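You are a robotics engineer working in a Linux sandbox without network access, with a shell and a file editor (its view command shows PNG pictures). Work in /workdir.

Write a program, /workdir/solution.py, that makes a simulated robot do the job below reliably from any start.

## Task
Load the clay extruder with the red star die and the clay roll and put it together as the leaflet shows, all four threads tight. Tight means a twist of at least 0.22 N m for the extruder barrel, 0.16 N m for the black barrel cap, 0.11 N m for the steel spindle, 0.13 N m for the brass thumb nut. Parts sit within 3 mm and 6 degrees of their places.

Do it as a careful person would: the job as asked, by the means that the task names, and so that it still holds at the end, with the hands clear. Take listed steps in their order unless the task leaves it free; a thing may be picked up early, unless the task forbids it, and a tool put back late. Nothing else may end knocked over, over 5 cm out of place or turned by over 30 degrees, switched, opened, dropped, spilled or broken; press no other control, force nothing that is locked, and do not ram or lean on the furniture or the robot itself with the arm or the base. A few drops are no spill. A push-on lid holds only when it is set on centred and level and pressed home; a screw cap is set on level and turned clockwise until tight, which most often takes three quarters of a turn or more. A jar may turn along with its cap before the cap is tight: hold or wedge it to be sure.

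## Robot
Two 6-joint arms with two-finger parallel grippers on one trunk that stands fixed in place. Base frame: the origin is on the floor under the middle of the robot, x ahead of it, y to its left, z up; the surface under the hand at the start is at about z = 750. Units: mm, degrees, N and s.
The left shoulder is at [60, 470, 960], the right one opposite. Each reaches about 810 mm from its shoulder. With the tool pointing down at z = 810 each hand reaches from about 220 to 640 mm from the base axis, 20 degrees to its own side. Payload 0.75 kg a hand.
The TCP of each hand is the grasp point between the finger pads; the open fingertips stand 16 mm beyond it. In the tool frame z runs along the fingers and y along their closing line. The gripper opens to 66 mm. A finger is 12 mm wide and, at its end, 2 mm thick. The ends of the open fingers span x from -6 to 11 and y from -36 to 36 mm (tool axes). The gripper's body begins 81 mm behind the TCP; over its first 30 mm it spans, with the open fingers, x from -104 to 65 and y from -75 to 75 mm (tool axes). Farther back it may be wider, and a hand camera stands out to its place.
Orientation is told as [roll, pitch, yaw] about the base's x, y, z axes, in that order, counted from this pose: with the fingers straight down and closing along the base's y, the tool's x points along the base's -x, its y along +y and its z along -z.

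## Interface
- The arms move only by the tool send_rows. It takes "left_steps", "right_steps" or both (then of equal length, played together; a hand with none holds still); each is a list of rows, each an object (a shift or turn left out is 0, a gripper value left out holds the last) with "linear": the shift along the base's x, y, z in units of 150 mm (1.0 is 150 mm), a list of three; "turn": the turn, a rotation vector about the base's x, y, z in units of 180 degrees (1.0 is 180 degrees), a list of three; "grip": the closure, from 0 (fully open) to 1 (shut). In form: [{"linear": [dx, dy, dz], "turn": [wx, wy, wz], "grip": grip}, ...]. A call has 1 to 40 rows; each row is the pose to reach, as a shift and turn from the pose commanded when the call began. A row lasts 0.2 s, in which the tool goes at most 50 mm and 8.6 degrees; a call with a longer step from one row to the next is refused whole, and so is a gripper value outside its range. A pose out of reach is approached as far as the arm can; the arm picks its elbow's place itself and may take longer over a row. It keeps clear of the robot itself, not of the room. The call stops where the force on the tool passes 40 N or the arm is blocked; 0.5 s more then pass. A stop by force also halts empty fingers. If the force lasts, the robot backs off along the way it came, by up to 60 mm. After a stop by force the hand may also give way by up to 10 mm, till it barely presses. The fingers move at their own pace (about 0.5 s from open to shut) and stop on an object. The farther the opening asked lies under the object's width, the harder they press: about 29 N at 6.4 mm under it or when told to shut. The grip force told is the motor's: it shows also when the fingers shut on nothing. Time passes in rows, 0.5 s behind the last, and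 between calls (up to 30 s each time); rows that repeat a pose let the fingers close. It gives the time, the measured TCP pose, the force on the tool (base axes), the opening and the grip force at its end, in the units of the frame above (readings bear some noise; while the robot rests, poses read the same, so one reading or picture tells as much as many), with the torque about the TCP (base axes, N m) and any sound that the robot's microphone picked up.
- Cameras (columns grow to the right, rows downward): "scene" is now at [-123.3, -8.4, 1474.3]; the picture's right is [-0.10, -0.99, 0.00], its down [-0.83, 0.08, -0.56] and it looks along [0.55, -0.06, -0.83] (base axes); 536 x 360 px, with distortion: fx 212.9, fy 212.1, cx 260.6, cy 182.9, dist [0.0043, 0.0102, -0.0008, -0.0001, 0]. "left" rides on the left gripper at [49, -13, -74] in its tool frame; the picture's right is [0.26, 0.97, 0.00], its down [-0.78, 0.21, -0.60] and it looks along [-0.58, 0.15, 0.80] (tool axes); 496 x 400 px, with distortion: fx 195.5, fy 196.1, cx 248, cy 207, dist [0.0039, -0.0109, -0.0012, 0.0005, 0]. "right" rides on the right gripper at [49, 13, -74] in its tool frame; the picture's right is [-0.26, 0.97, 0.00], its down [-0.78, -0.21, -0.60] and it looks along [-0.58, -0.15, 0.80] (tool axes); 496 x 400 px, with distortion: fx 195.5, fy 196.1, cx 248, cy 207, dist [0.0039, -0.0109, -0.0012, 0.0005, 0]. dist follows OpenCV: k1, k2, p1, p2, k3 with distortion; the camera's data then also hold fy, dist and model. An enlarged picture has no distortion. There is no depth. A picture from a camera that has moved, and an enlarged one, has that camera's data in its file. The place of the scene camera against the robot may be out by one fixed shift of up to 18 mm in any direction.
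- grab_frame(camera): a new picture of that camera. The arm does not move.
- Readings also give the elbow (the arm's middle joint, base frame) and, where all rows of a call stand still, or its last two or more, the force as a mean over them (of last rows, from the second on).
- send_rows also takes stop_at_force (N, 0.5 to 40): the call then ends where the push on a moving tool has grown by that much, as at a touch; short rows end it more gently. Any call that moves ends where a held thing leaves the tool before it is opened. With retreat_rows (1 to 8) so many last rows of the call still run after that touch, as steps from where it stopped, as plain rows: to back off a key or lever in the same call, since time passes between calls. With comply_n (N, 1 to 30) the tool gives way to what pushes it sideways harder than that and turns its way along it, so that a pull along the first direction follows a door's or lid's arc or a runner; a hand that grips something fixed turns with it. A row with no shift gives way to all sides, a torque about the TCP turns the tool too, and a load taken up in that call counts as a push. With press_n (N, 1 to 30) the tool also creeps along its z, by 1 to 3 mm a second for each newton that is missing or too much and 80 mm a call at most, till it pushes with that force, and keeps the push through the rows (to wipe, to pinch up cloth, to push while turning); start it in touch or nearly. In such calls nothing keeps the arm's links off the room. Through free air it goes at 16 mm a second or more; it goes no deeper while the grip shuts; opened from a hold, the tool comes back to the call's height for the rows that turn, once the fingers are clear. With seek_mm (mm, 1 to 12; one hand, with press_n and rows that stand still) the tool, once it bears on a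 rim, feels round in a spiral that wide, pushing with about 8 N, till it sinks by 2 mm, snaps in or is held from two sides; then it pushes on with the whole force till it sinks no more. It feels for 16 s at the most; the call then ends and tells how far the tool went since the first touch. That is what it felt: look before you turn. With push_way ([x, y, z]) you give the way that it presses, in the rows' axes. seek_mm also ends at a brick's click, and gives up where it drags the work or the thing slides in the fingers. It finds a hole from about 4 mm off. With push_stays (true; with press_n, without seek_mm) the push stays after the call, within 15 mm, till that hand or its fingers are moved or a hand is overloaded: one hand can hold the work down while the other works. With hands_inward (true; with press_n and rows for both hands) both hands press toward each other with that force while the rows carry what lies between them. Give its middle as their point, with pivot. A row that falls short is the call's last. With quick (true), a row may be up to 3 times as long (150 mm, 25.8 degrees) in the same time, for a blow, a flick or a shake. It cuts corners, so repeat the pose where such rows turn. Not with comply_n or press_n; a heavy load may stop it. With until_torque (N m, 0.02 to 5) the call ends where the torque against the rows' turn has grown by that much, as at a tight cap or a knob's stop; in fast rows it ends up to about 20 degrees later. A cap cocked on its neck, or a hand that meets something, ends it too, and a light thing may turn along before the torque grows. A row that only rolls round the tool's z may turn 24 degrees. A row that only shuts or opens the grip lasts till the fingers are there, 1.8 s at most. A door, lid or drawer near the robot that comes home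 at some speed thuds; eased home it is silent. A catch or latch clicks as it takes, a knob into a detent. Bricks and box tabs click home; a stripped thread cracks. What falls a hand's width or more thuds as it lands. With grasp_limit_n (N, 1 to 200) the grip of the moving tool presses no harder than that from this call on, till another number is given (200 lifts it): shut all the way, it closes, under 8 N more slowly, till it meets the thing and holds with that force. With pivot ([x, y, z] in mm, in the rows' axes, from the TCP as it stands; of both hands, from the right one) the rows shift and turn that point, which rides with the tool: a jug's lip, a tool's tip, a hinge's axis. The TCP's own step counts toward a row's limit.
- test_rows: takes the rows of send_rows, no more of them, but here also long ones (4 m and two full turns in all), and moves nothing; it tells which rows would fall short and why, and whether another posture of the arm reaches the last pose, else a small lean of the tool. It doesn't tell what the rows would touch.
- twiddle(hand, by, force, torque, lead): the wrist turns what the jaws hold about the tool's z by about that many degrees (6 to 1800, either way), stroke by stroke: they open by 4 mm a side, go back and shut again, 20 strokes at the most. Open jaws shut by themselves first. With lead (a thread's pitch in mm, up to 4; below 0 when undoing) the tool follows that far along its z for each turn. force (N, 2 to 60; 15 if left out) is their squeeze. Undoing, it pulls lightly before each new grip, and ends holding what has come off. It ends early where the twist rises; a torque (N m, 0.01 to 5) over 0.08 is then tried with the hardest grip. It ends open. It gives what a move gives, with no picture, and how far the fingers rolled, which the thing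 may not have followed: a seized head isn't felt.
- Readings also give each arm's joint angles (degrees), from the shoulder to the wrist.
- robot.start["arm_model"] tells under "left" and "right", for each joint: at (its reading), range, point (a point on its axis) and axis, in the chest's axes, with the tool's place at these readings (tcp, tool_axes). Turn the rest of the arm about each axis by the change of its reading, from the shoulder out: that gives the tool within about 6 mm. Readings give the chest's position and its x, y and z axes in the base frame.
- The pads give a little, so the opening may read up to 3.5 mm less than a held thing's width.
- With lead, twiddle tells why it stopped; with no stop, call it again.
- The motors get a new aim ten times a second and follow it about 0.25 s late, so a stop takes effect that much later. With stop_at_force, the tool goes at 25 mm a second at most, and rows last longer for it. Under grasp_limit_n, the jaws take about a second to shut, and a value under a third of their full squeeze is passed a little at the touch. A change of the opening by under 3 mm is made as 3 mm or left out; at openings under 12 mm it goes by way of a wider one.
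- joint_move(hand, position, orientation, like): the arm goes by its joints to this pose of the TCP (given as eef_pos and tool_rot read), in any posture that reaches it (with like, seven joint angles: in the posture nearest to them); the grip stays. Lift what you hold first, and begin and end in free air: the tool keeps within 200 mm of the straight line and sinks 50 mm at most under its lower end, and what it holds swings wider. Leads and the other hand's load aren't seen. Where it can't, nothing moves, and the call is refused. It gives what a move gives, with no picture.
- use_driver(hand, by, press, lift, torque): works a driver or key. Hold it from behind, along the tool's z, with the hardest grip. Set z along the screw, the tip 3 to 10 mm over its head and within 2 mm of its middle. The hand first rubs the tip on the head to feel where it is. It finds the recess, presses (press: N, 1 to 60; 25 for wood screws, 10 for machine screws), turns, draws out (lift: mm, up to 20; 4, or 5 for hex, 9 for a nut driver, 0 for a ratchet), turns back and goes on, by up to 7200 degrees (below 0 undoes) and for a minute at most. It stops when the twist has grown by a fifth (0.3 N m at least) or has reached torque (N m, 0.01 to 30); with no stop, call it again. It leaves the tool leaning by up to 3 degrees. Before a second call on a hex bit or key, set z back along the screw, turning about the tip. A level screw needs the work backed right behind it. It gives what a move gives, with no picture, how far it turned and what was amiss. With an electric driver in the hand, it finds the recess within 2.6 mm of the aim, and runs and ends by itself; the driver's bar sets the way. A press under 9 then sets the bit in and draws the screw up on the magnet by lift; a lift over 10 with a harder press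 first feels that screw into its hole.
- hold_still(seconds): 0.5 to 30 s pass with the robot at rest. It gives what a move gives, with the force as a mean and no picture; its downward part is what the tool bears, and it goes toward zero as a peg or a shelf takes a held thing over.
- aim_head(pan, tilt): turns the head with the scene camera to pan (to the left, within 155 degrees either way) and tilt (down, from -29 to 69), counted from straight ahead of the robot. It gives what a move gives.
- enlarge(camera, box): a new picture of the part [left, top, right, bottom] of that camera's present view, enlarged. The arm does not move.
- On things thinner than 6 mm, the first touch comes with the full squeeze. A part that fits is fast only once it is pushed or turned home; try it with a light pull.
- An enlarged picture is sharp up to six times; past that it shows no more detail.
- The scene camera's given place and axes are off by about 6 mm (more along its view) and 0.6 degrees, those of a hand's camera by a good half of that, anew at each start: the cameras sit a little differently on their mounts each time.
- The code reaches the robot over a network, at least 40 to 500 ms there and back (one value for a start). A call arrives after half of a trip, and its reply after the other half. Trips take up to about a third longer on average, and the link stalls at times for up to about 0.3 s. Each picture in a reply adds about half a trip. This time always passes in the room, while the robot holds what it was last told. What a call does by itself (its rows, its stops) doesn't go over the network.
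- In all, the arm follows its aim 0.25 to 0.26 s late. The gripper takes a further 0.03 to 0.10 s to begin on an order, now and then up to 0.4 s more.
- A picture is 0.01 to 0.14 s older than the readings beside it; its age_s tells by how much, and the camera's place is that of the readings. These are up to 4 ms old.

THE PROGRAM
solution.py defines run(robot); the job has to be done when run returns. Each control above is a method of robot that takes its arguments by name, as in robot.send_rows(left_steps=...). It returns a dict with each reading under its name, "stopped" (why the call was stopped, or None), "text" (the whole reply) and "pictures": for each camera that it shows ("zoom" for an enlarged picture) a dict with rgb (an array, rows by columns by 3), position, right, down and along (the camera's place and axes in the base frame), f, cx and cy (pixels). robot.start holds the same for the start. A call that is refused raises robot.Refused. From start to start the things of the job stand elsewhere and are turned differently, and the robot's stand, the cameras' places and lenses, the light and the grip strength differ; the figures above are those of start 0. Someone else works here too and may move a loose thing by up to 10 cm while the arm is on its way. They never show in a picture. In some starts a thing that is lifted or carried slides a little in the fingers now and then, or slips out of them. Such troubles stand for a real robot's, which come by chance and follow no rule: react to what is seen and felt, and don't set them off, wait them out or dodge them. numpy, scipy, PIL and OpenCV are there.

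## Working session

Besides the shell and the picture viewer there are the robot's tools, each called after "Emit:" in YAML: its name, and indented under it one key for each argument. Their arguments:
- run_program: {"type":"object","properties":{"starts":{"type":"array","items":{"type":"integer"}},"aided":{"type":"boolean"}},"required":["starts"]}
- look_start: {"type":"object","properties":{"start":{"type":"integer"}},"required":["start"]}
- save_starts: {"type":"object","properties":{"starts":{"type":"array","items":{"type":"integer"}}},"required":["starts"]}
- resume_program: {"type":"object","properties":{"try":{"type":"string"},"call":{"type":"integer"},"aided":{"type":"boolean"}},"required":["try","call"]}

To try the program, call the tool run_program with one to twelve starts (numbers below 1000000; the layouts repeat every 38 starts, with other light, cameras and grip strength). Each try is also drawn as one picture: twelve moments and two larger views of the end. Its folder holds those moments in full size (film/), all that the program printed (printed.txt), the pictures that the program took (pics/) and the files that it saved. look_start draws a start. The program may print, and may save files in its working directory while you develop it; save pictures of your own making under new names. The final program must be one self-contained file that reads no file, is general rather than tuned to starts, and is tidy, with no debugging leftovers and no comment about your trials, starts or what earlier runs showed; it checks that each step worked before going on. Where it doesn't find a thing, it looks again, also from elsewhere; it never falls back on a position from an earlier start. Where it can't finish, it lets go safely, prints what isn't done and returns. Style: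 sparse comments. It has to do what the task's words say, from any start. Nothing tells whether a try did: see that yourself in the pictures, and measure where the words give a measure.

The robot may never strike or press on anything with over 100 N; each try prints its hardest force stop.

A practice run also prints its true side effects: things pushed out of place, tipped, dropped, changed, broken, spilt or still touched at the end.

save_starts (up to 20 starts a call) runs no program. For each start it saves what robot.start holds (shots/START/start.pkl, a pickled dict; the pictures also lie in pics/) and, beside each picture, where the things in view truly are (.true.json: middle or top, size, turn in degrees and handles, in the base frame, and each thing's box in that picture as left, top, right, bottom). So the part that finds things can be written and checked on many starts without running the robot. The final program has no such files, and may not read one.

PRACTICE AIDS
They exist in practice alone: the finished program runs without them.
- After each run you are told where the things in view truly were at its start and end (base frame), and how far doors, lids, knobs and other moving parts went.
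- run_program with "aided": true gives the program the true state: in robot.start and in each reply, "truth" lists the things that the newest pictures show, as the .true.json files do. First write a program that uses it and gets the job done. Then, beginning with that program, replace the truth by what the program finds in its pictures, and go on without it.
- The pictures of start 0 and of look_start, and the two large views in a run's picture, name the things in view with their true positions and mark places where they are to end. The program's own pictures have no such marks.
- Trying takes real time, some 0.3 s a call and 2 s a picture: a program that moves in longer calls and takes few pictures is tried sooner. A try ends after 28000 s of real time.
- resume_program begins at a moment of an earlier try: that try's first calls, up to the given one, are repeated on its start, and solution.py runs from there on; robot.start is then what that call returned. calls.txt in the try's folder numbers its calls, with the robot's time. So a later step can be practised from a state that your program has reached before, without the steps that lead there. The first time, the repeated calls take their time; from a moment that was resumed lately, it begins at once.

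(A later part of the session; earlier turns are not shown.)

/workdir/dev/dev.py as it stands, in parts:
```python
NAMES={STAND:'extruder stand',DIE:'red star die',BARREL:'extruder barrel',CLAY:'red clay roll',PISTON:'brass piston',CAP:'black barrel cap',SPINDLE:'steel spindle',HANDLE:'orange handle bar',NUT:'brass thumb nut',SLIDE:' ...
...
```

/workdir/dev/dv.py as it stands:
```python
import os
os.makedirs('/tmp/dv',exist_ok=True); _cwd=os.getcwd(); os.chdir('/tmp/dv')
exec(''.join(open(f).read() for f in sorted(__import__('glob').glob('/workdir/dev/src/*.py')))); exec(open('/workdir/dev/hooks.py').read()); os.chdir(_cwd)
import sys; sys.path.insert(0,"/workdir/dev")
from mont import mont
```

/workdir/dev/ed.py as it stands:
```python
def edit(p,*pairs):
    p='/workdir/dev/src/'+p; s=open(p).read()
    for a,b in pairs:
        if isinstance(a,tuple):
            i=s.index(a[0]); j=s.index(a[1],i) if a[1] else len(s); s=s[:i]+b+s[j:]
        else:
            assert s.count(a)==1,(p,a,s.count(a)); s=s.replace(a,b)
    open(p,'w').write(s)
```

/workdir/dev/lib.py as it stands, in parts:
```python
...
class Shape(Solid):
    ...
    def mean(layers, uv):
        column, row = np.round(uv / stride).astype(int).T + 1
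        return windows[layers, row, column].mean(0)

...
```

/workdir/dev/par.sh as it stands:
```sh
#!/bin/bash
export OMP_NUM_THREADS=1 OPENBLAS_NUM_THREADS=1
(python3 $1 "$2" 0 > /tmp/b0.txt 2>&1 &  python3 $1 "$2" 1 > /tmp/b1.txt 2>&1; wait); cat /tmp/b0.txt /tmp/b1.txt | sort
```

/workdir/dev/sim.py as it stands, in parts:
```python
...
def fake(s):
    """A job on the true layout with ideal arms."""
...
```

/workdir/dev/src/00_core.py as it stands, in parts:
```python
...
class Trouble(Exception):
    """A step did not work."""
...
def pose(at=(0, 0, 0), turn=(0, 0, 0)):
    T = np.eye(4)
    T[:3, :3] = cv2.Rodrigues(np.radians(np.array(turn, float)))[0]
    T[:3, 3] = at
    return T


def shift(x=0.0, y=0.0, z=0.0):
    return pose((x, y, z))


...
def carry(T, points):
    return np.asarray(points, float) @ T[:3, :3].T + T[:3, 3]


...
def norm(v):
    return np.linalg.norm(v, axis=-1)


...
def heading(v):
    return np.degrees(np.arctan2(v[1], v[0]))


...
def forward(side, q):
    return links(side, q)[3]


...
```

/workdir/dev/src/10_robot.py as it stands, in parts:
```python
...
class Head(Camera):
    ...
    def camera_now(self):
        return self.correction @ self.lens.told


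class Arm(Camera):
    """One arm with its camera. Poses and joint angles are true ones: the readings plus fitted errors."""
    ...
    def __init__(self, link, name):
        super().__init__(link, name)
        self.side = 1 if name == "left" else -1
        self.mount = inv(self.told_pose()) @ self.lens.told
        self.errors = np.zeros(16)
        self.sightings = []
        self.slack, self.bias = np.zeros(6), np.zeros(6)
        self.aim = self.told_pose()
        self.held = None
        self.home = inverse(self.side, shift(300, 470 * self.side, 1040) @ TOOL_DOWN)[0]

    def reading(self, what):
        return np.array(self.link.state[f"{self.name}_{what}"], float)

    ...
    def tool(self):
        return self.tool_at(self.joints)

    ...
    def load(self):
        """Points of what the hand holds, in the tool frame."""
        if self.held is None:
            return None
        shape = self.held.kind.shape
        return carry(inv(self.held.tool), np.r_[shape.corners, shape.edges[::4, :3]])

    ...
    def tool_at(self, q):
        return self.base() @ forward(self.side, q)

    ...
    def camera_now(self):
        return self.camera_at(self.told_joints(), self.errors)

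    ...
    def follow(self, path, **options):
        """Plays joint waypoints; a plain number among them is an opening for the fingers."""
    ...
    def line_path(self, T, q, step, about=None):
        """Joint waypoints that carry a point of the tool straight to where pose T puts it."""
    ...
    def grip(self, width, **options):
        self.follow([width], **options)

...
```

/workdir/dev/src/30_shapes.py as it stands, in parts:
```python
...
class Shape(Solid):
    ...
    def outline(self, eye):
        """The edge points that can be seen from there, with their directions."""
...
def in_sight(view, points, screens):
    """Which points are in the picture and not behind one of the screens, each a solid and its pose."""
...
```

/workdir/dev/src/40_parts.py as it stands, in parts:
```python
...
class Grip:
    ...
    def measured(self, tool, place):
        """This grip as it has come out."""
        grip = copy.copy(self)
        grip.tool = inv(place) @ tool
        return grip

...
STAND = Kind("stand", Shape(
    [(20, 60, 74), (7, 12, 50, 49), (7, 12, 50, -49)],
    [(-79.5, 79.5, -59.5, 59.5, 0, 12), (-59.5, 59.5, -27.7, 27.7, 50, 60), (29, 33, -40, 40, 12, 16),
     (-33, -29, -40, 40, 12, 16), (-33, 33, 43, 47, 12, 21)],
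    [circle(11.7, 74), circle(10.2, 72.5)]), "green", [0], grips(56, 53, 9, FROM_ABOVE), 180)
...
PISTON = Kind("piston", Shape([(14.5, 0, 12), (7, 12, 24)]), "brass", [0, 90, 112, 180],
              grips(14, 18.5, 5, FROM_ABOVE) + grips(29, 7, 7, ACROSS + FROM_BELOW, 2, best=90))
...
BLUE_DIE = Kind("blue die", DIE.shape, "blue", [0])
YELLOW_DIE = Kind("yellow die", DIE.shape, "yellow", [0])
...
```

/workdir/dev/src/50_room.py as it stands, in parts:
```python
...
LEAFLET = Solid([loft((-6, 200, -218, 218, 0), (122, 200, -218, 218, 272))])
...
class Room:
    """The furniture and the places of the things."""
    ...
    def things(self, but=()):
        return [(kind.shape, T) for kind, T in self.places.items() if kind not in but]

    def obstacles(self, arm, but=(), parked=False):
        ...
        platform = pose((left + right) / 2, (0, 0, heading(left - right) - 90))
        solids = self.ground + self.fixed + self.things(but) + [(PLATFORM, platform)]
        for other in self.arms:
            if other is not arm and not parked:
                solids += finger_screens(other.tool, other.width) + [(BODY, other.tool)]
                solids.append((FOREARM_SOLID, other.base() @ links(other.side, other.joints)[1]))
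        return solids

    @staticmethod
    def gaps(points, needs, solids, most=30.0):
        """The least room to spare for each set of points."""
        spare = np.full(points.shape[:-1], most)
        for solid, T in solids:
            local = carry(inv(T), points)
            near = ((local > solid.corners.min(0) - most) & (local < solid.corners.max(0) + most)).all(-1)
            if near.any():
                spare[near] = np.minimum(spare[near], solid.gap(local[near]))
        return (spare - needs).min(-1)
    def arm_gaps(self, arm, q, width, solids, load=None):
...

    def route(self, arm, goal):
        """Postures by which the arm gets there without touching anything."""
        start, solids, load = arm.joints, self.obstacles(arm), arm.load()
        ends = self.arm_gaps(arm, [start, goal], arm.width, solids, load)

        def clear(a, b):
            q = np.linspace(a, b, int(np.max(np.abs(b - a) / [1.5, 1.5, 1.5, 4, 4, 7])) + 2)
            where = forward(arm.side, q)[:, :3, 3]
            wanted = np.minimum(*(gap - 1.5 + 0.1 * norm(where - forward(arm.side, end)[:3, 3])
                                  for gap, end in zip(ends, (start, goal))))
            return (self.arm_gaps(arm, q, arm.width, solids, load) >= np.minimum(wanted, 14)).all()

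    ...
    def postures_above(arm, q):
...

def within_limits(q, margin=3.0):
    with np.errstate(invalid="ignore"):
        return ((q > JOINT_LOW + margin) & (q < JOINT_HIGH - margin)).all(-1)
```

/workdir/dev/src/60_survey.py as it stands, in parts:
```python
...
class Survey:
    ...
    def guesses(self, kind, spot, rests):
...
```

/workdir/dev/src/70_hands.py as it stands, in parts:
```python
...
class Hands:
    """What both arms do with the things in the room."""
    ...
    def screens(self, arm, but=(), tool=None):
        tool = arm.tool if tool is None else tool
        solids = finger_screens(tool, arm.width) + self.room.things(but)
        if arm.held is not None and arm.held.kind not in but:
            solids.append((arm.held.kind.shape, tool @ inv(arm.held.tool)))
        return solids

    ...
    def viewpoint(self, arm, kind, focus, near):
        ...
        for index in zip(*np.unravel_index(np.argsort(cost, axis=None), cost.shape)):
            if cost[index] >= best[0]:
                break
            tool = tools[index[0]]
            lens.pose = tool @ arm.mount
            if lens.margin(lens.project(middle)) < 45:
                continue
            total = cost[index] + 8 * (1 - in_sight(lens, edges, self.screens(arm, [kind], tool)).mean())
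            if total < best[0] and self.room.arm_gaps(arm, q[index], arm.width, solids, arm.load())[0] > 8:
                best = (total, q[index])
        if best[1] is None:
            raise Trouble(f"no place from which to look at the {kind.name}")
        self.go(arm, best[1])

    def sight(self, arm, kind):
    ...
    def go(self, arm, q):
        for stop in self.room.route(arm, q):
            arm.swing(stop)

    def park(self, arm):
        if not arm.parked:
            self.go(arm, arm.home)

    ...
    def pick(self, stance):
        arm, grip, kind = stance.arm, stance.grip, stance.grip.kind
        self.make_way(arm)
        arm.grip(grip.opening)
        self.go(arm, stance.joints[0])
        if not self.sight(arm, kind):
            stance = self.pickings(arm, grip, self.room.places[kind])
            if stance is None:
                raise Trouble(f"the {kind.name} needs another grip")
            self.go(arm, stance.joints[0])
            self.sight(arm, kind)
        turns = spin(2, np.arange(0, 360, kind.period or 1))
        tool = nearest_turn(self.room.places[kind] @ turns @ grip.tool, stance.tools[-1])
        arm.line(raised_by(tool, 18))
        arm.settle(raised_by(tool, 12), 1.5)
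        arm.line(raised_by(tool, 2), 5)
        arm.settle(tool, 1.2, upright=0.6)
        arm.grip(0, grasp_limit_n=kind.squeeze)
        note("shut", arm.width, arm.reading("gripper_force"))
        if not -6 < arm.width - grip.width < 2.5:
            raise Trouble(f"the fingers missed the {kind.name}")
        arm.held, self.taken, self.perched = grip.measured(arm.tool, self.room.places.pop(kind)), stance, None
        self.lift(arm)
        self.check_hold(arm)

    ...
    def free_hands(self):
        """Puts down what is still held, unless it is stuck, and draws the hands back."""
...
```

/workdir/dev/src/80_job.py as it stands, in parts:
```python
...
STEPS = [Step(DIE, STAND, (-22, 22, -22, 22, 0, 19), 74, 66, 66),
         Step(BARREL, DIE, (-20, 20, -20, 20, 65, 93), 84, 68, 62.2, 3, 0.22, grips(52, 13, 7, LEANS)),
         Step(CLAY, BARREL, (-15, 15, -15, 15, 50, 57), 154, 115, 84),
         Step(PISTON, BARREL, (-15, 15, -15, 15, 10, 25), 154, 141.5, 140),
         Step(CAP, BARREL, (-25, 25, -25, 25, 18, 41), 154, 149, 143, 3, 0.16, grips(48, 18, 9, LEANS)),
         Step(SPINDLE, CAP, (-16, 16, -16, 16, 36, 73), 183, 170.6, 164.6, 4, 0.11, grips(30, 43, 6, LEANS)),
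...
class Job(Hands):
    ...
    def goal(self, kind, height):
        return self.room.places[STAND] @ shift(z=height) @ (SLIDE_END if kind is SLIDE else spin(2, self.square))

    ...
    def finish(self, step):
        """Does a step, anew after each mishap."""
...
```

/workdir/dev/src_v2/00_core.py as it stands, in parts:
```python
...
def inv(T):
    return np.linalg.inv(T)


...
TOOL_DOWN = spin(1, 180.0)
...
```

```bash
cd /workdir/dev; cat > ksim.py <<'EOF'
"""Kinematic dry run of the whole job with ideal arms and eyes."""
exec(open('/workdir/dev/sim.py').read().split("if __name__")[0])
OUT=[]; VERB=os.environ.get('V')
def note(*a):
    if VERB and a[0].strip() not in('settle','down','stroke','over'): print('   ',*[x.name if isinstance(x,Kind) else x for x in a])
    if a[0]=='TROUBLE': OUT.append('!'+str(a[1]))
    if a[0]=='plan': OUT.append(f"{a[1].name.split()[-1][:3]}:{a[4][0]}{a[5]}"+(f"x{a[6][0]:.0f}" if abs(a[6][0])>12 else '')+f"({a[2]:.0f})"+('>' if a[7] is not None else ''))
    if a[0]=='strokes': OUT.append(f"S{a[1][0]}{a[2]}/{a[4]}")
def truth(*a): return ''
H=[None]
Arm.told_joints=lambda s:s._q
Arm.width=property(lambda s:s._w)
Arm.reading=lambda s,w:np.zeros(3)
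Arm.rest=lambda s,seconds=0:None
Arm.strain=lambda s:np.zeros(6)
Arm.settle=lambda s,T,*a,**k:s.follow(s.line_path(T,s.joints,99))
def _chk(s,q,what):
    h=H[0]; g=h.room.arm_gaps(s,q,s.width,h.room.obstacles(s),s.load() if what=='swing' else None).min()
    if g<-4: OUT.append(f"<{what}{g:.0f}@{sys._getframe(3).f_code.co_name}>")
def _follow(s,path,**k):
    qs=[]
    for q in path:
        if np.isscalar(q):
            s._w=q if q else H[0].expect-1
        else:
            if np.abs(q-s._q).max()>45: OUT.append(f"<jump{np.abs(q-s._q).max():.0f}@{sys._getframe(1).f_code.co_name}/{sys._getframe(2).f_code.co_name}>")
            if not within_limits(q,0): OUT.append(f"<limit@{sys._getframe(1).f_code.co_name}/{sys._getframe(2).f_code.co_name}>")
            s._q=np.array(q); qs.append(q)
    if qs and s._w>H[0].expect+3: _chk(s,np.array(qs),'follow')
def _swing(s,q):
    _chk(s,np.linspace(s._q,q,30),'swing'); s._q=np.array(q); H[0].swings+=1
Arm.follow=_follow; Arm.swing=_swing
def _look(self,arm,kind,guesses,span,spread,focus=None,in_hand=False):
    lens=copy.copy(arm.lens); lens.pose=arm.camera_now(); T=guesses[0]
    e=kind.shape.outline(carry(inv(T),lens.eye))[:,:3]
    if focus is not None: e=e[((e>=focus.min(0))&(e<=focus.max(0))).all(1)]
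    share=in_sight(lens,carry(T,e),self.screens(arm,[kind])).mean() if len(e) else 0
    if share<0.3: OUT.append(f"<see {kind.name.split()[-1]} {share:.2f}@{sys._getframe(1).f_code.co_name}>")
    rival=sys._getframe(1).f_code.co_name=='sight' and kind is not sys._getframe(1).f_locals['kind']
    return (0.9 if share>0.1 and not rival else 0.0),T
Hands.look=_look
def _survey(self,tiles=None):
    for a in self.arms: self.park(a)
    return type('S',(),{'find':lambda s,k:(0,None)})()
Hands.survey=_survey
Job.clay_shows=lambda s:True
Job.tight=staticmethod(lambda *a:True)
_pick=Hands.pick
def _p(self,st): self.expect=st.grip.width; _pick(self,st)
Hands.pick=_p
_strokes=Job.strokes
def _s(self,step):
    st=_strokes(self,step); self.expect=st.grip.width; return st
Job.strokes=_s
def scramble(h,seed):
    r=np.random.default_rng(seed); old=h.board.frame
    F=pose((r.choice([440,440,490,490,540]) -r.uniform(0,12),r.choice([-70,-20,30,80,130]),760))
    h.board.frame=F; places=h.room.places; h.room=Room(F,h.arms); h.room.fixed.append((LEAFLET,F@shift(205,0,-10)))
    for k in (BLUE_DIE,YELLOW_DIE): h.room.places[k]=F@inv(old)@places[k]
    for k,T in places.items():
        if k in h.room.places: continue
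        for n in range(999):
            if k is STAND: P=F@pose((r.uniform(-20,80),r.uniform(-320,320),0),(0,0,r.uniform(0,360)))
            else:
                m=carry(T,k.shape.middle); P=F@pose((r.uniform(-150,150),r.uniform(-360,360),0),(0,0,r.uniform(0,360)))@k.rests[0]
                if n==0 and abs(carry(inv(old),m)[0])<150: P=F@inv(old)@T
            if Room.gaps(carry(P,np.r_[k.shape.skin,k.shape.corners])[None],0.0,h.room.fixed+h.room.things())[0]>12: break
        h.room.places[k]=P
def dry(s):
    h=fake(s%20) if s<20 else None
    if h is None:
        h=fake(s%20); scramble(h,s)
    H[0]=h; h.swings=0; h.expect=0; OUT.clear(); t0=time.time()
    for a in h.arms: a._q,a._w=a.home,66.
    h.square=float(np.random.default_rng(s).uniform(-45,45))
    S=h.room.places[STAND]; head=f"{s} ({S[0,3]:.0f},{S[1,3]:.0f},y{heading(S[:3,0]):.0f})"
    for step in STEPS:
        try: h.finish(step)
        except Trouble as e:
            OUT.append('FAIL'); h.room.places[step.kind]=h.goal(step.kind,step.seat)
            for a in h.arms: a._q,a._w,a.held=a.home,66.,None
    try: h.free_hands()
    except Trouble as e: OUT.append('END!'+str(e))
    o=[k+('' if n==1 else f'*{n}') for k,n in ((k,len(list(g))) for k,g in itertools.groupby(OUT))]
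    if os.environ.get('Q'): o=[x for n,x in enumerate(o) if x[0] in'<!FE' or o[min(n+1,len(o)-1)][0] in'<!F']
    print(head,*o,f"sw{h.swings} {time.time()-t0:.0f}s",flush=True)
if __name__=='__main__':
    L=eval(sys.argv[1]); L=[L] if isinstance(L,int) else list(L)
    for n,s in enumerate(L):
        if len(sys.argv)>2 and n%2!=int(sys.argv[2]): continue
        dry(s)
EOF
sed -i 's/| sort$/| sort -n/' par.sh; time ./par.sh ksim.py "range(4)"
```

```text
         ~~~~~~~~^^^^^^
         ~~~~~~~~^^^^^^
    dry(s)
    dry(s)
    try: h.finish(step)
    try: h.finish(step)
    ~~~^^^
    ~~~^^^
  File "/workdir/dev/ksim.py", line 78, in dry
  File "/workdir/dev/ksim.py", line 78, in dry
  File "/workdir/dev/ksim.py", line 91, in <module>
  File "/workdir/dev/ksim.py", line 91, in <module>
  File "<string>", line 1382, in seek
  File "<string>", line 1382, in seek
  File "<string>", line 1839, in fetch
  File "<string>", line 1839, in fetch
  File "<string>", line 2009, in do
  File "<string>", line 2009, in do
  File "<string>", line 2020, in finish
  File "<string>", line 2020, in finish
AttributeError: type object 'B' has no attribute 'tiles_of'
AttributeError: type object 'B' has no attribute 'tiles_of'
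Traceback (most recent call last):
Traceback (most recent call last):
real	0m2.676s
user	0m3.715s
sys	0m0.120s
```

```bash
cd /workdir/dev; V=1 python3 ksim.py 0 2>&1 | head -20; python3 - <<'EOF'
import re
s=open('ksim.py').read()
s=s.replace("    print(head,*o","    print(head,*o")
EOF
```

```text
    plan red star die 4.057428291320641 2.4566043742247823 left -15 [-2.22  0.   24.79] None
    TROUBLE the red star die is not where it was
Traceback (most recent call last):
  File "/workdir/dev/ksim.py", line 91, in <module>
    dry(s)
    ~~~^^^
  File "/workdir/dev/ksim.py", line 78, in dry
    try: h.finish(step)
         ~~~~~~~~^^^^^^
  File "<string>", line 2020, in finish
  File "<string>", line 2009, in do
  File "<string>", line 1839, in fetch
  File "<string>", line 1382, in seek
AttributeError: type object 'B' has no attribute 'tiles_of'
```

```bash
cd /workdir/dev; sed -i 's/^Arm.reading=lambda s,w:np.zeros(3)$//' ksim.py; sed -i "s/^def _survey(self,tiles=None):/def _seek(self,kind): raise Trouble('lost')\nHands.seek=_seek\ndef _survey(self,tiles=None):/" ksim.py; time ./par.sh ksim.py "range(4)"
```

```text
0 (500,30,y-90) die:l-15(4) bar:l-90(5) Sl-28/120 rol:l-28(5) pis:l28(7) <see piston 0.14@measure_hold> cap:r-40(7) Sl-28/90 spi:r105(7) Sl-40/90 bar:r-40x-24(13) <see bar 0.21@inspect> nut:r-40(8) Sl-40/90 sli:r0(13)> sli:r-40x-52(7) !the catch slide cannot be put in place as it is held sli:r-40x-52(8) !the catch slide cannot be put in place as it is held sli:r-52x-53(8) !the catch slide cannot be put in place as it is held sli:r-52x-53(9) !the catch slide cannot be put in place as it is held sli:r-40x-52(10) !the catch slide cannot be put in place as it is held sli:r-40x-52(10) !the catch slide cannot be put in place as it is held sli:r-52x-53(10) !the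 catch slide cannot be put in place as it is held sli:r-52x-53(11) !the catch slide cannot be put in place as it is held FAIL sw92 26s
1 (550,-20,y-90) die:l-40(6) bar:l-90(5) Sr-40/90 rol:r-40(6) pis:l-40(9) <see piston 0.07@measure_hold> cap:r-40(7) Sr-40/70 spi:r-90(5) Sr-40/70 bar:r-52x-39(14) <see bar 0.17@inspect> nut:r-40(8) Sl-52/70 sli:l-52x-53(8) !the catch slide cannot be put in place as it is held sli:r-40x-52(7) !no free way for the right arm sli:r-40x-52(8) !no free way for the right arm sli:r-52x-53(8) sw91 30s
2 (500,-70,y-90) die:l-40(6) bar:l-90(6) Sr-15/120 rol:l-40(7) pis:l-40(9) <see piston 0.07@measure_hold> cap:r-15(5) Sr-28/120 spi:r-90(5) Sr-40/120 bar:r28(5) <see bar 0.19@inspect> nut:r-28(6) Sr-40/90 sli:r-40x-52(8) !no free way for the right arm sli:r-40x-52(8) !no free way for the right arm sli:r-52x-53(8) sw84 36s
3 (500,130,y-90) die:l0(2) bar:l-90(4) Sl0/120 rol:l-15(3) pis:l15(6) <see piston 0.12@measure_hold> cap:l-15(4) Sl-15/120 spi:r-90(7) Sl-28/120 bar:r0(11)> bar:l-15(5) <see bar 0.17@inspect> nut:l-15(5) Sl-28/120 sli:l-40x-52(7) !the catch slide cannot be put in place as it is held sli:l-40x-52(9) !the catch slide cannot be put in place as it is held sli:l-40x-52(10) !the catch slide cannot be put in place as it is held sli:l-40x-52(11) !the catch slide cannot be put in place as it is held sli:l-40x-52(12) !the catch slide cannot be put in place as it is held sli:l-40x-52(13) !the catch slide cannot be put in place as it is held sli:l-40x-52(14) !the catch slide cannot be put in place as it is held sli:r0(14)> sli:l-52x-53(8) sw114 32s
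real	1m2.857s
user	1m50.229s
sys	0m0.258s
```

```bash
cd /workdir/dev; python3 - <<'EOF'
from ed import edit
edit('70_hands.py',
("""        arm.held, self.taken, self.perched = grip.measured(arm.tool, self.room.places.pop(kind)), stance, None
""","""        arm.held, self.taken, self.perched = grip.measured(arm.tool, tool @ inv(grip.tool)), stance, None
        del self.room.places[kind]
"""))
s=open('ksim.py').read()
s=s.replace("if share<0.3: OUT.append(f\"<see {kind.name.split()[-1]} {share:.2f}@{sys._getframe(1).f_code.co_name}>\")","if share<0.3 and not(kind is PISTON and in_hand): OUT.append(f\"<see {kind.name.split()[-1]} {share:.2f}@{sys._getframe(1).f_code.co_name}{sys._getframe(1).f_lineno%100}>\")")
s=s.replace("if a[0]=='TROUBLE': OUT.append('!'+str(a[1]))","""if a[0]=='TROUBLE':
        import traceback; OUT.append('!'+str(a[1])+'@'+'/'.join(f.name for f in traceback.extract_tb(a[1].__traceback__)[2:-1]))""")
open('ksim.py','w').write(s)
EOF
time ./par.sh ksim.py "range(4)"
```

```text
0 (500,30,y-90) die:l-15(4) bar:l-90(5) Sl-28/120 rol:l-28(5) pis:l28(7) cap:r-40(7) Sl-28/90 spi:r105(7) Sl-40/90 bar:r-40x-24(13) <see bar 0.21@inspect18> nut:r-40(8) Sl-40/90 sli:r0(13)> sli:r-40x-52(7) !no free way for the right arm@put_in/bring/go sli:r-40x-52(8) !no free way for the right arm@put_in/bring/go sli:r-52x-53(8) !no free way for the right arm@put_in/bring/find_rails/viewpoint/go sli:r-52x-53(9) sw93 40s
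1 (550,-20,y-90) die:l-40(6) bar:l-90(5) Sr-40/90 rol:r-40(6) pis:l-40(9) cap:r-40(7) Sr-40/70 spi:r-90(5) Sr-40/70 bar:r-52x-39(14) <see bar 0.17@inspect18> nut:r-40(8) Sl-52/70 sli:l-52x-53(8) <see slide 0.16@inspect18> sw71 15s
2 (500,-70,y-90) die:l-40(6) bar:l-90(6) Sr-15/120 rol:l-40(7) pis:l-40(9) cap:r-15(5) Sr-28/120 spi:r-90(5) Sr-40/120 bar:r28(5) <see bar 0.19@inspect18> nut:r-28(6) Sr-40/90 sli:r-40x-52(8) !no free way for the right arm@put_in/bring/go sli:r-40x-52(8) !no free way for the right arm@put_in/bring/find_rails/viewpoint/go sli:r-52x-53(8) sw81 31s
3 (500,130,y-90) die:l0(2) bar:l-90(4) Sl0/120 rol:l-15(3) pis:l15(6) cap:l-15(4) Sl-15/120 spi:r-90(7) Sl-28/120 bar:r0(11)> bar:l-15(5) <see bar 0.17@inspect18> nut:l-15(5) Sl-28/120 sli:l-40x-52(7) !no free way for the left arm@put_in/bring/find_rails/viewpoint/go sli:l-40x-52(9) !no free way for the left arm@put_in/bring/go sli:l-40x-52(10) !no free way for the left arm@put_in/bring/go sli:l-40x-52(11) !no free way for the left arm@put_in/bring/go sli:l-40x-52(12) !no free way for the left arm@put_in/bring/go sli:l-40x-52(13) !no free way for the left arm@put_in/bring/go sli:l-40x-52(14) !no free way for the left arm@put_in/bring/go sli:r0(14)> sli:l-52x-53(8) sw120 50s
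real	1m11.766s
user	2m4.567s
sys	0m0.284s
```

```bash
cd /workdir/dev; cat > /tmp/k2.py <<'EOF'
exec(open('/workdir/dev/ksim.py').read().split("if __name__")[0])
_route=Room.route
def names(room,arm,q):
    o=[]
    for s,T in room.obstacles(arm):
        g=room.arm_gaps(arm,q,arm.width,[(s,T)],arm.load()).min()
        if g<14: o.append((next((k.name for k in NAMES if k.shape is s),None) or next((n for n,v in globals().items() if v is s and n.isupper()),f'r{s.radius:.0f}'),round(g,1)))
    return o
def _r(self,arm,goal):
    try: return _route(self,arm,goal)
    except Trouble:
        print('NOWAY',arm.name,arm.joints,arm.tool[:3,3],names(self,arm,arm.joints),'\n   ->',goal,arm.tool_at(goal)[:3,3],names(self,arm,goal))
        for end in (arm.joints,goal):
            for q in self.postures_above(arm,end):
                if np.isfinite(q).all(): print('      ',q,names(self,arm,np.linspace(end,q,20)))
        raise SystemExit
Room.route=_r
STEPS0=list(STEPS)
s=int(sys.argv[1])
_fake=fake
def fake(s):
    h=_fake(s)
    for st in STEPS0[:-1]: h.room.places[st.kind]=h.goal(st.kind,st.seat); h.built.append(st.kind)
    return h
STEPS[:]=STEPS0[-1:]
dry(s)
EOF
for s in 0 2 3; do python3 /tmp/k2.py $s; done
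```

```text
Traceback (most recent call last):
  File "/tmp/k2.py", line 1, in <module>
    exec(open('/workdir/dev/ksim.py').read().split("if __name__")[0])
    ~~~~^^^^^^^^^^^^^^^^^^^^^^^^^^^^^^^^^^^^^^^^^^^^^^^^^^^^^^^^^^^^^
  File "<string>", line 2
    exec(open('/workdir/dev/sim.py').read().split("
                                                  ^
SyntaxError: unterminated string literal (detected at line 2)
Traceback (most recent call last):
  File "/tmp/k2.py", line 1, in <module>
    exec(open('/workdir/dev/ksim.py').read().split("if __name__")[0])
    ~~~~^^^^^^^^^^^^^^^^^^^^^^^^^^^^^^^^^^^^^^^^^^^^^^^^^^^^^^^^^^^^^
  File "<string>", line 2
    exec(open('/workdir/dev/sim.py').read().split("
                                                  ^
SyntaxError: unterminated string literal (detected at line 2)
Traceback (most recent call last):
  File "/tmp/k2.py", line 1, in <module>
    exec(open('/workdir/dev/ksim.py').read().split("if __name__")[0])
    ~~~~^^^^^^^^^^^^^^^^^^^^^^^^^^^^^^^^^^^^^^^^^^^^^^^^^^^^^^^^^^^^^
  File "<string>", line 2
    exec(open('/workdir/dev/sim.py').read().split("
                                                  ^
SyntaxError: unterminated string literal (detected at line 2)
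```

```bash
cd /workdir/dev; sed -i '1s/.*/exec(open("\/workdir\/dev\/ksim.py").read().rsplit("if __name__",1)[0])/' /tmp/k2.py; for s in 0 2 3; do python3 /tmp/k2.py $s; done
```

```text
NOWAY right [ 68.81  58.38  52.04 -62.19  52.62  90.81] [427.89  90.77 849.96] [] 
   -> [ 71.65  47.72  70.45 -46.46  57.31  96.19] [354.16  30.   822.91] [('stand', np.float64(11.5)), ('barrel', np.float64(13.5))]
       [ 68.81  50.38  52.04 -62.19  52.62  90.81] [('handle bar', np.float64(11.1))]
       [ 68.81  40.38  52.04 -62.19  52.62  90.81] [('handle bar', np.float64(-2.3))]
       [ 68.81  26.38  52.04 -62.19  52.62  90.81] [('handle bar', np.float64(-2.2))]
       [ 68.81  53.98  50.75 -58.6   55.43  84.7 ] []
       [ 70.22  40.96  75.92 -66.66  50.99  98.94] [('barrel', np.float64(-11.0)), ('clay roll', np.float64(-1.4)), ('piston', np.float64(-4.7)), ('barrel cap', np.float64(-16.2)), ('spindle', np.float64(2.4))]
       [ 69.47  41.94  59.88 -57.05  57.53  82.17] [('barrel cap', np.float64(7.5)), ('spindle', np.float64(10.8)), ('handle bar', np.float64(-6.0)), ('thumb nut', np.float64(11.9))]
       [ 72.34  22.11  92.26 -64.59  53.77  97.05] [('barrel', np.float64(2.8)), ('clay roll', np.float64(11.7)), ('piston', np.float64(5.0)), ('barrel cap', np.float64(-9.8)), ('spindle', np.float64(-1.6)), ('handle bar', np.float64(4.0)), ('thumb nut', np.float64(9.4))]
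       [ 70.76  27.14  64.4  -52.63  64.51  73.4 ] [('barrel cap', np.float64(10.8)), ('spindle', np.float64(12.0)), ('handle bar', np.float64(-2.7)), ('thumb nut', np.float64(9.1))]
       [ 68.81 -22.49 116.41   0.    86.07   0.  ] [('barrel', np.float64(-2.2)), ('clay roll', np.float64(2.3)), ('piston', np.float64(-0.6)), ('barrel cap', np.float64(-12.9)), ('spindle', np.float64(1.9))]
       [ 71.65  39.72  70.45 -46.46  57.31  96.19] [('stand', np.float64(9.5)), ('barrel', np.float64(9.5)), ('barrel cap', np.float64(11.0))]
       [ 71.65  29.72  70.45 -46.46  57.31  96.19] [('stand', np.float64(9.2)), ('barrel', np.float64(9.7)), ('barrel cap', np.float64(8.8))]
       [ 71.65  15.72  70.45 -46.46  57.31  96.19] [('stand', np.float64(10.1)), ('barrel', np.float64(9.6)), ('barrel cap', np.float64(8.8))]
       [ 71.65  43.06  68.95 -43.88  61.66  91.12] [('stand', np.float64(11.1)), ('barrel', np.float64(13.1))]
       [ 73.19  32.44  88.71 -47.72  56.26  99.9 ] [('stand', np.float64(11.5)), ('barrel', np.float64(13.5))]
       [ 72.37  32.09  74.65 -42.12  65.97  87.69] [('stand', np.float64(11.5)), ('barrel', np.float64(13.5))]
       [ 75.55  13.97 101.88 -45.14  61.42  97.09] [('stand', np.float64(11.5)), ('barrel', np.float64(13.5))]
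       [ 73.79  17.97  76.05 -39.39  76.54  80.04] [('stand', np.float64(11.5)), ('barrel', np.float64(13.5))]
       [ 71.65 -22.49 116.41   0.    86.07   0.  ] [('stand', np.float64(11.5)), ('barrel', np.float64(13.5))]
NOWAY right [ 64.65  41.18  86.98 -78.09  43.62 111.86] [427.81  -8.39 849.35] [] 
   -> [ 67.48  32.8  100.01 -56.39  45.48 108.1 ] [354.16 -70.   822.91] [('stand', np.float64(11.5)), ('barrel', np.float64(13.5))]
       [ 64.65  33.18  86.98 -78.09  43.62 111.86] []
       [ 64.65  23.18  86.98 -78.09  43.62 111.86] [('handle bar', np.float64(-1.3))]
       [ 64.65   9.18  86.98 -78.09  43.62 111.86] [('handle bar', np.float64(-1.5))]
       [ 64.65  35.63  86.14 -71.79  45.29 103.05] []
       [ 66.51  26.68 102.65 -78.41  44.81 113.94] [('barrel', np.float64(-7.5)), ('clay roll', np.float64(0.3)), ('piston', np.float64(-5.3)), ('barrel cap', np.float64(-15.9)), ('spindle', np.float64(3.0))]
       [ 65.52  24.27  90.95 -65.9   48.37  95.06] [('barrel cap', np.float64(8.6)), ('spindle', np.float64(12.0)), ('handle bar', np.float64(-5.5)), ('thumb nut', np.float64(13.7))]
       [ 69.47   7.5  114.43 -70.61  49.11 105.05] [('barrel', np.float64(4.5)), ('clay roll', np.float64(11.2)), ('piston', np.float64(6.7)), ('barrel cap', np.float64(-7.5)), ('spindle', np.float64(-0.1)), ('handle bar', np.float64(8.1)), ('thumb nut', np.float64(12.8))]
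       [ 67.26   9.03  91.71 -56.23  56.88  80.12] [('barrel cap', np.float64(11.0)), ('spindle', np.float64(12.6)), ('handle bar', np.float64(-3.7)), ('thumb nut', np.float64(11.6))]
       [ 64.65 -22.49 116.41   0.    86.07   0.  ] [('barrel', np.float64(-8.6)), ('clay roll', np.float64(-2.5)), ('piston', np.float64(0.2)), ('barrel cap', np.float64(-13.5)), ('spindle', np.float64(-2.6))]
       [ 67.48  24.8  100.01 -56.39  45.48 108.1 ] [('stand', np.float64(8.6)), ('barrel', np.float64(8.4)), ('barrel cap', np.float64(13.7))]
       [ 67.48  14.8  100.01 -56.39  45.48 108.1 ] [('stand', np.float64(8.7)), ('barrel', np.float64(8.4)), ('barrel cap', np.float64(6.0))]
       [ 67.48   0.8  100.01 -56.39  45.48 108.1 ] [('stand', np.float64(9.6)), ('barrel', np.float64(8.7)), ('barrel cap', np.float64(6.0))]
       [ 67.48  26.87  98.74 -51.08  49.75 100.24] [('stand', np.float64(10.8)), ('barrel', np.float64(12.9))]
       [ 69.67  18.36 113.45 -55.    47.37 108.23] [('stand', np.float64(11.5)), ('barrel', np.float64(13.5))]
       [ 68.49  15.37 101.93 -46.24  55.9   93.13] [('stand', np.float64(11.5)), ('barrel', np.float64(13.5))]
       [ 73.25  -1.54 122.8  -47.77  56.23 100.04] [('stand', np.float64(11.5)), ('barrel', np.float64(13.5))]
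       [ 70.55   0.14 100.23 -40.29  69.61  81.71] [('stand', np.float64(11.5)), ('barrel', np.float64(13.4))]
       [ 67.48 -22.49 116.41   0.    86.07   0.  ] [('stand', np.float64(11.5)), ('barrel', np.float64(13.5))]
NOWAY left [ 63.33  39.87  83.65 -31.38  83.94 137.52] [337.47 147.81 833.16] [] 
   -> [ 61.34  34.02 101.44 -87.7   40.65 122.3 ] [428.41  66.81 849.61] []
       [ 63.33  31.87  83.65 -31.38  83.94 137.52] []
       [ 63.33  21.87  83.65 -31.38  83.94 137.52] []
       [ 63.33   7.87  83.65 -31.38  83.94 137.52] []
       [ 63.33  34.9   81.97 -31.19  89.62 134.06] []
       [ 65.28  25.38  98.96 -30.49  84.06 139.33] []
       [ 64.24  24.19  85.89 -30.96  95.87 131.27] []
       [ 68.32   6.9  109.75 -28.89  92.05 137.8 ] []
       [ 66.04  10.3   85.13 -31.94 109.31 124.99] []
       [ 63.33 -22.49 116.41   0.    86.07   0.  ] []
       [ 61.34  26.02 101.44 -87.7   40.65 122.3 ] []
       [ 61.34  16.02 101.44 -87.7   40.65 122.3 ] [('handle bar', np.float64(1.0))]
       [ 61.34   2.02 101.44 -87.7   40.65 122.3 ] [('handle bar', np.float64(1.1))]
       [ 61.34  27.76 100.62 -79.6   41.43 111.57] []
       [ 63.55  19.58 115.21 -85.46  42.25 121.41] [('barrel', np.float64(-7.2)), ('clay roll', np.float64(3.7)), ('piston', np.float64(-3.8)), ('barrel cap', np.float64(-13.1)), ('spindle', np.float64(6.5))]
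       [ 62.37  15.85 104.36 -70.73  44.36 100.28] [('barrel cap', np.float64(11.4)), ('handle bar', np.float64(-3.4))]
       [ 67.19  -0.8  125.22 -73.29  46.94 107.63] [('barrel', np.float64(8.2)), ('clay roll', np.float64(13.2)), ('piston', np.float64(10.1)), ('barrel cap', np.float64(-4.1)), ('spindle', np.float64(0.5)), ('handle bar', np.float64(7.5)), ('thumb nut', np.float64(11.7))]
       [ 64.45  -0.22 103.52 -57.34  53.61  81.23] [('barrel cap', np.float64(12.6)), ('handle bar', np.float64(-2.8)), ('thumb nut', np.float64(11.2))]
       [ 61.34 -22.49 116.41   0.    86.07   0.  ] [('barrel', np.float64(-6.3)), ('clay roll', np.float64(-0.2)), ('piston', np.float64(-2.8)), ('barrel cap', np.float64(-13.2)), ('spindle', np.float64(-0.7)), ('handle bar', np.float64(10.7))]
```

```bash
cd /workdir/dev; python3 - <<'EOF'
from ed import edit
edit('50_room.py',
(("    def route(self, arm, goal):","    @staticmethod\n    def postures_above"),'''    def passable(self, arm, a, b, ends, margin):
        """Whether the arm can swing from a to b; it may pass closer to things near the ends of its whole way."""
        q = np.r_[ends, np.linspace(a, b, int(np.max(np.abs(b - a) / [1.5, 1.5, 1.5, 4, 4, 7])) + 2)]
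        gaps, where = self.arm_gaps(arm, q, arm.width, self.obstacles(arm), arm.load()), forward(arm.side, q)[:, :3, 3]
        wanted = np.minimum(*(gaps[k] - 1.5 + margin / 140 * norm(where - where[k]) for k in (0, 1)))
        return (gaps >= np.minimum(wanted, margin)).all()

    def route(self, arm, goal):
        """Postures by which the arm gets there without touching anything."""
        ends = np.array([arm.joints, goal])
        if self.passable(arm, *ends, ends, 14):
            return [goal]
        stops = np.array([q for end in (*ends, ends.mean(0)) for q in self.postures_above(arm, end)])
        stops = np.concatenate([stops, arm.trail[-6:]] + [np.c_[stops[:, :3], np.tile(end[3:], (len(stops), 1))] for end in ends])
        stops = np.r_[ends, np.unique(stops[within_limits(stops) & (np.abs(stops[:, 4]) > 5)], axis=0)]
        gaps = self.arm_gaps(arm, stops, arm.width, self.obstacles(arm), arm.load())
        for margin in (14, 6):
            free = stops[gaps >= min(gaps[:2].min(), margin)]
            way = shortest_way(np.abs(free[:, None] - free) @ [3, 3, 3, 1, 1, 0.5] + 40,
                               lambda a, b: self.passable(arm, free[a], free[b], ends, margin))
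            if way:
                return free[way]
        raise Trouble(f"no free way for the {arm.name} arm")

'''),
("def within_limits(",'''def shortest_way(lengths, passable):
    """The nodes that lead from node 0 to node 1; an edge is tested only when it is needed."""
    checked = set()
    for _ in range(200):
        distances, nexts = dijkstra(lengths, indices=1, return_predecessors=True)
        if np.isinf(distances[0]):
            break
        way = [0]
        while way[-1] != 1:
            way.append(nexts[way[-1]])
        for a, b in zip(way, way[1:]):
            if (a, b) not in checked and not passable(a, b):
                lengths[a, b] = lengths[b, a] = np.inf
                break
            checked.add((a, b))
        else:
            return way[1:]
    return None


def within_limits('''))
edit('10_robot.py',
("""@ TOOL_DOWN)[0]

    def reading""","""@ TOOL_DOWN)[0]
        self.trail = [self.home]

    def reading"""))
edit('70_hands.py',
("""            if total < best[0] and self.room.arm_gaps(arm, q[index], arm.width, solids, arm.load())[0] > 8:
                best = (total, q[index])
""","""            if total < best[0] and self.room.arm_gaps(arm, q[index], arm.width, solids, arm.load())[0] > 8:
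                total += 0 if self.room.passable(arm, near, q[index], [near, q[index]], 10) else 4
                best = min(best, (total, q[index]), key=first)
"""),
("""        self.go(arm, best[1])
""","""        arm.trail.append(near)
        self.go(arm, best[1])
"""),
("""        for stop in self.room.route(arm, q):
""","""        for stop in self.room.route(arm, q):
            arm.trail.append(arm.joints)
"""))
EOF
time Q=1 ./par.sh ksim.py "range(20)"
```

```text
0 (500,30,y-90) bar:r-40x-24(13) <see bar 0.21@inspect29> sli:r-40x-52(7) !no free way for the right arm@put_in/bring/go sli:r-40x-52(8) !no free way for the right arm@put_in/bring/go sw86 53s
1 (550,-20,y-90) sw61 16s
2 (500,-70,y-90) sw69 29s
3 (500,130,y-90) bar:l-15(5) <see bar 0.23@inspect29> sli:l-40x-52(7) !no free way for the left arm@put_in/bring/find_rails/viewpoint/go sw77 38s
4 (500,30,y-90) sw75 34s
5 (550,30,y-90) sli:l-40x-52(7) !no free way for the left arm@put_in/bring/go sw67 30s
6 (500,30,y-90) sw74 27s
7 (477,-37,y77) sw67 28s
8 (550,80,y-90) sli:l-40x-52(7) !no free way for the left arm@put_in/bring/go sw80 41s
9 (550,80,y-90) sli:l-40x-52(7) !no free way for the left arm@put_in/bring/go sli:l-40x-52(8) <see stand 0.28@find_rails82> sw70 48s
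10 (500,-70,y-90) bar:r-15(12) <see bar 0.22@inspect29> nut:r-28(6) !no free way for the right arm@fetch/_p/pick/go sw69 41s
11 (442,-337,y-169) sw75 54s
12 (550,18,y-74) bar:l-40x-24(14) <see bar 0.21@inspect29> sli:r-40x-52(8) !no free way for the right arm@put_in/bring/go sli:r-40x-52(8) !no free way for the right arm@put_in/bring/go sw84 47s
13 (514,102,y-73) bar:l-15(7) <see bar 0.21@inspect29> sw84 47s
14 (500,30,y-90) bar:l-90(4) <follow-12@let_go> sli:r-40x-52(7) !no free way for the right arm@put_in/bring/go sli:r-40x-52(8) !no free way for the right arm@put_in/bring/go sw84 42s
15 (550,80,y-90) sw65 23s
16 (600,30,y-90) spi:r-90(14) <see spindle 0.22@measure_hold81>*2 <see spindle 0.02@measure_hold81> Sl-52/70 !neither hand can put the handle bar in its place@fetch*8 FAIL sli:l-40x-52(7) !no free way for the left arm@put_in/bring/go sw67 27s
17 (500,80,y-90) spi:r-90(10) <see spindle 0.22@measure_hold81>*2 <see spindle 0.02@measure_hold81> sw71 27s
18 (550,-20,y-90) sw65 18s
19 (550,-20,y-90) sw59 19s
real	5m59.142s
user	11m6.943s
sys	0m0.399s
```

```bash
cd /workdir/dev; cat > /tmp/k3.py <<'EOF'
exec(open("/workdir/dev/ksim.py").read().rsplit("if __name__",1)[0])
_route=Room.route
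def names(room,arm,q):
    o=[]
    for s,T in room.obstacles(arm):
        g=room.arm_gaps(arm,q,arm.width,[(s,T)],arm.load()).min()
        if g<14: o.append((next((k.name for k in NAMES if k.shape is s),None) or next((n for n,v in globals().items() if v is s and n.isupper()),f'r{s.radius:.0f}'),int(g)))
    return o
def _r(self,arm,goal):
    try: return _route(self,arm,goal)
    except Trouble:
        print('NOWAY',arm.name,arm.joints,arm.tool[:3,3],arm.tool[:3,2],names(self,arm,arm.joints),'\n   ->',goal,arm.tool_at(goal)[:3,3],arm.tool_at(goal)[:3,2],names(self,arm,goal),'line',names(self,arm,np.linspace(arm.joints,goal,30)))
        raise SystemExit
Room.route=_r
STEPS0=list(STEPS)
s=int(sys.argv[1]); n=int(sys.argv[2])
_fake=fake
def fake(s):
    h=_fake(s); h.square=float(np.random.default_rng(s).uniform(-45,45))
    for st in STEPS0[:n]: h.room.places[st.kind]=h.goal(st.kind,st.seat); h.built.append(st.kind)
    return h
STEPS[:]=STEPS0[n:]
dry(s)
EOF
for s in 0 3 5 8; do python3 /tmp/k3.py $s 8; done; python3 /tmp/k3.py 10 7
```

```text
NOWAY right [ 68.81  58.38  52.04 -62.19  52.62  90.81] [427.89  90.77 849.96] [ 0.81  0.16 -0.56] [] 
   -> [ 71.65  47.72  70.45 -46.46  57.31  96.19] [354.16  30.   822.91] [ 0.64  0.   -0.77] [('stand', 11), ('barrel', 13)] line [('stand', -4), ('red star die', -4), ('barrel', -12), ('clay roll', 3)]
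NOWAY left [ 63.33  39.87  83.65 -31.38  83.94 137.52] [337.47 147.81 833.16] [ 0.29  0.57 -0.77] [] 
   -> [ 61.34  34.02 101.44 -87.7   40.65 122.3 ] [428.41  66.81 849.61] [ 0.82 -0.14 -0.56] [] line [('stand', 0), ('red star die', -4), ('barrel', -11), ('clay roll', -10), ('handle bar', 13)]
5 (550,30,y-90) sli:l-40x-52(7) sw10 4s
NOWAY left [ 58.85  43.56  81.89 -77.34  39.96 106.51] [478.97  18.7  850.45] [ 0.82 -0.14 -0.56] [] 
   -> [ 61.04  34.57  96.51 -56.46  42.43 102.22] [404.16  80.   822.91] [ 0.64 -0.   -0.77] [('stand', 11), ('barrel', 13)] line [('stand', -6), ('red star die', -4), ('barrel', -12), ('clay roll', 1)]
10 (500,-70,y-90) nut:r-28(6) Sr-40/90 sli:r-52x-53(8) sw20 7s
```

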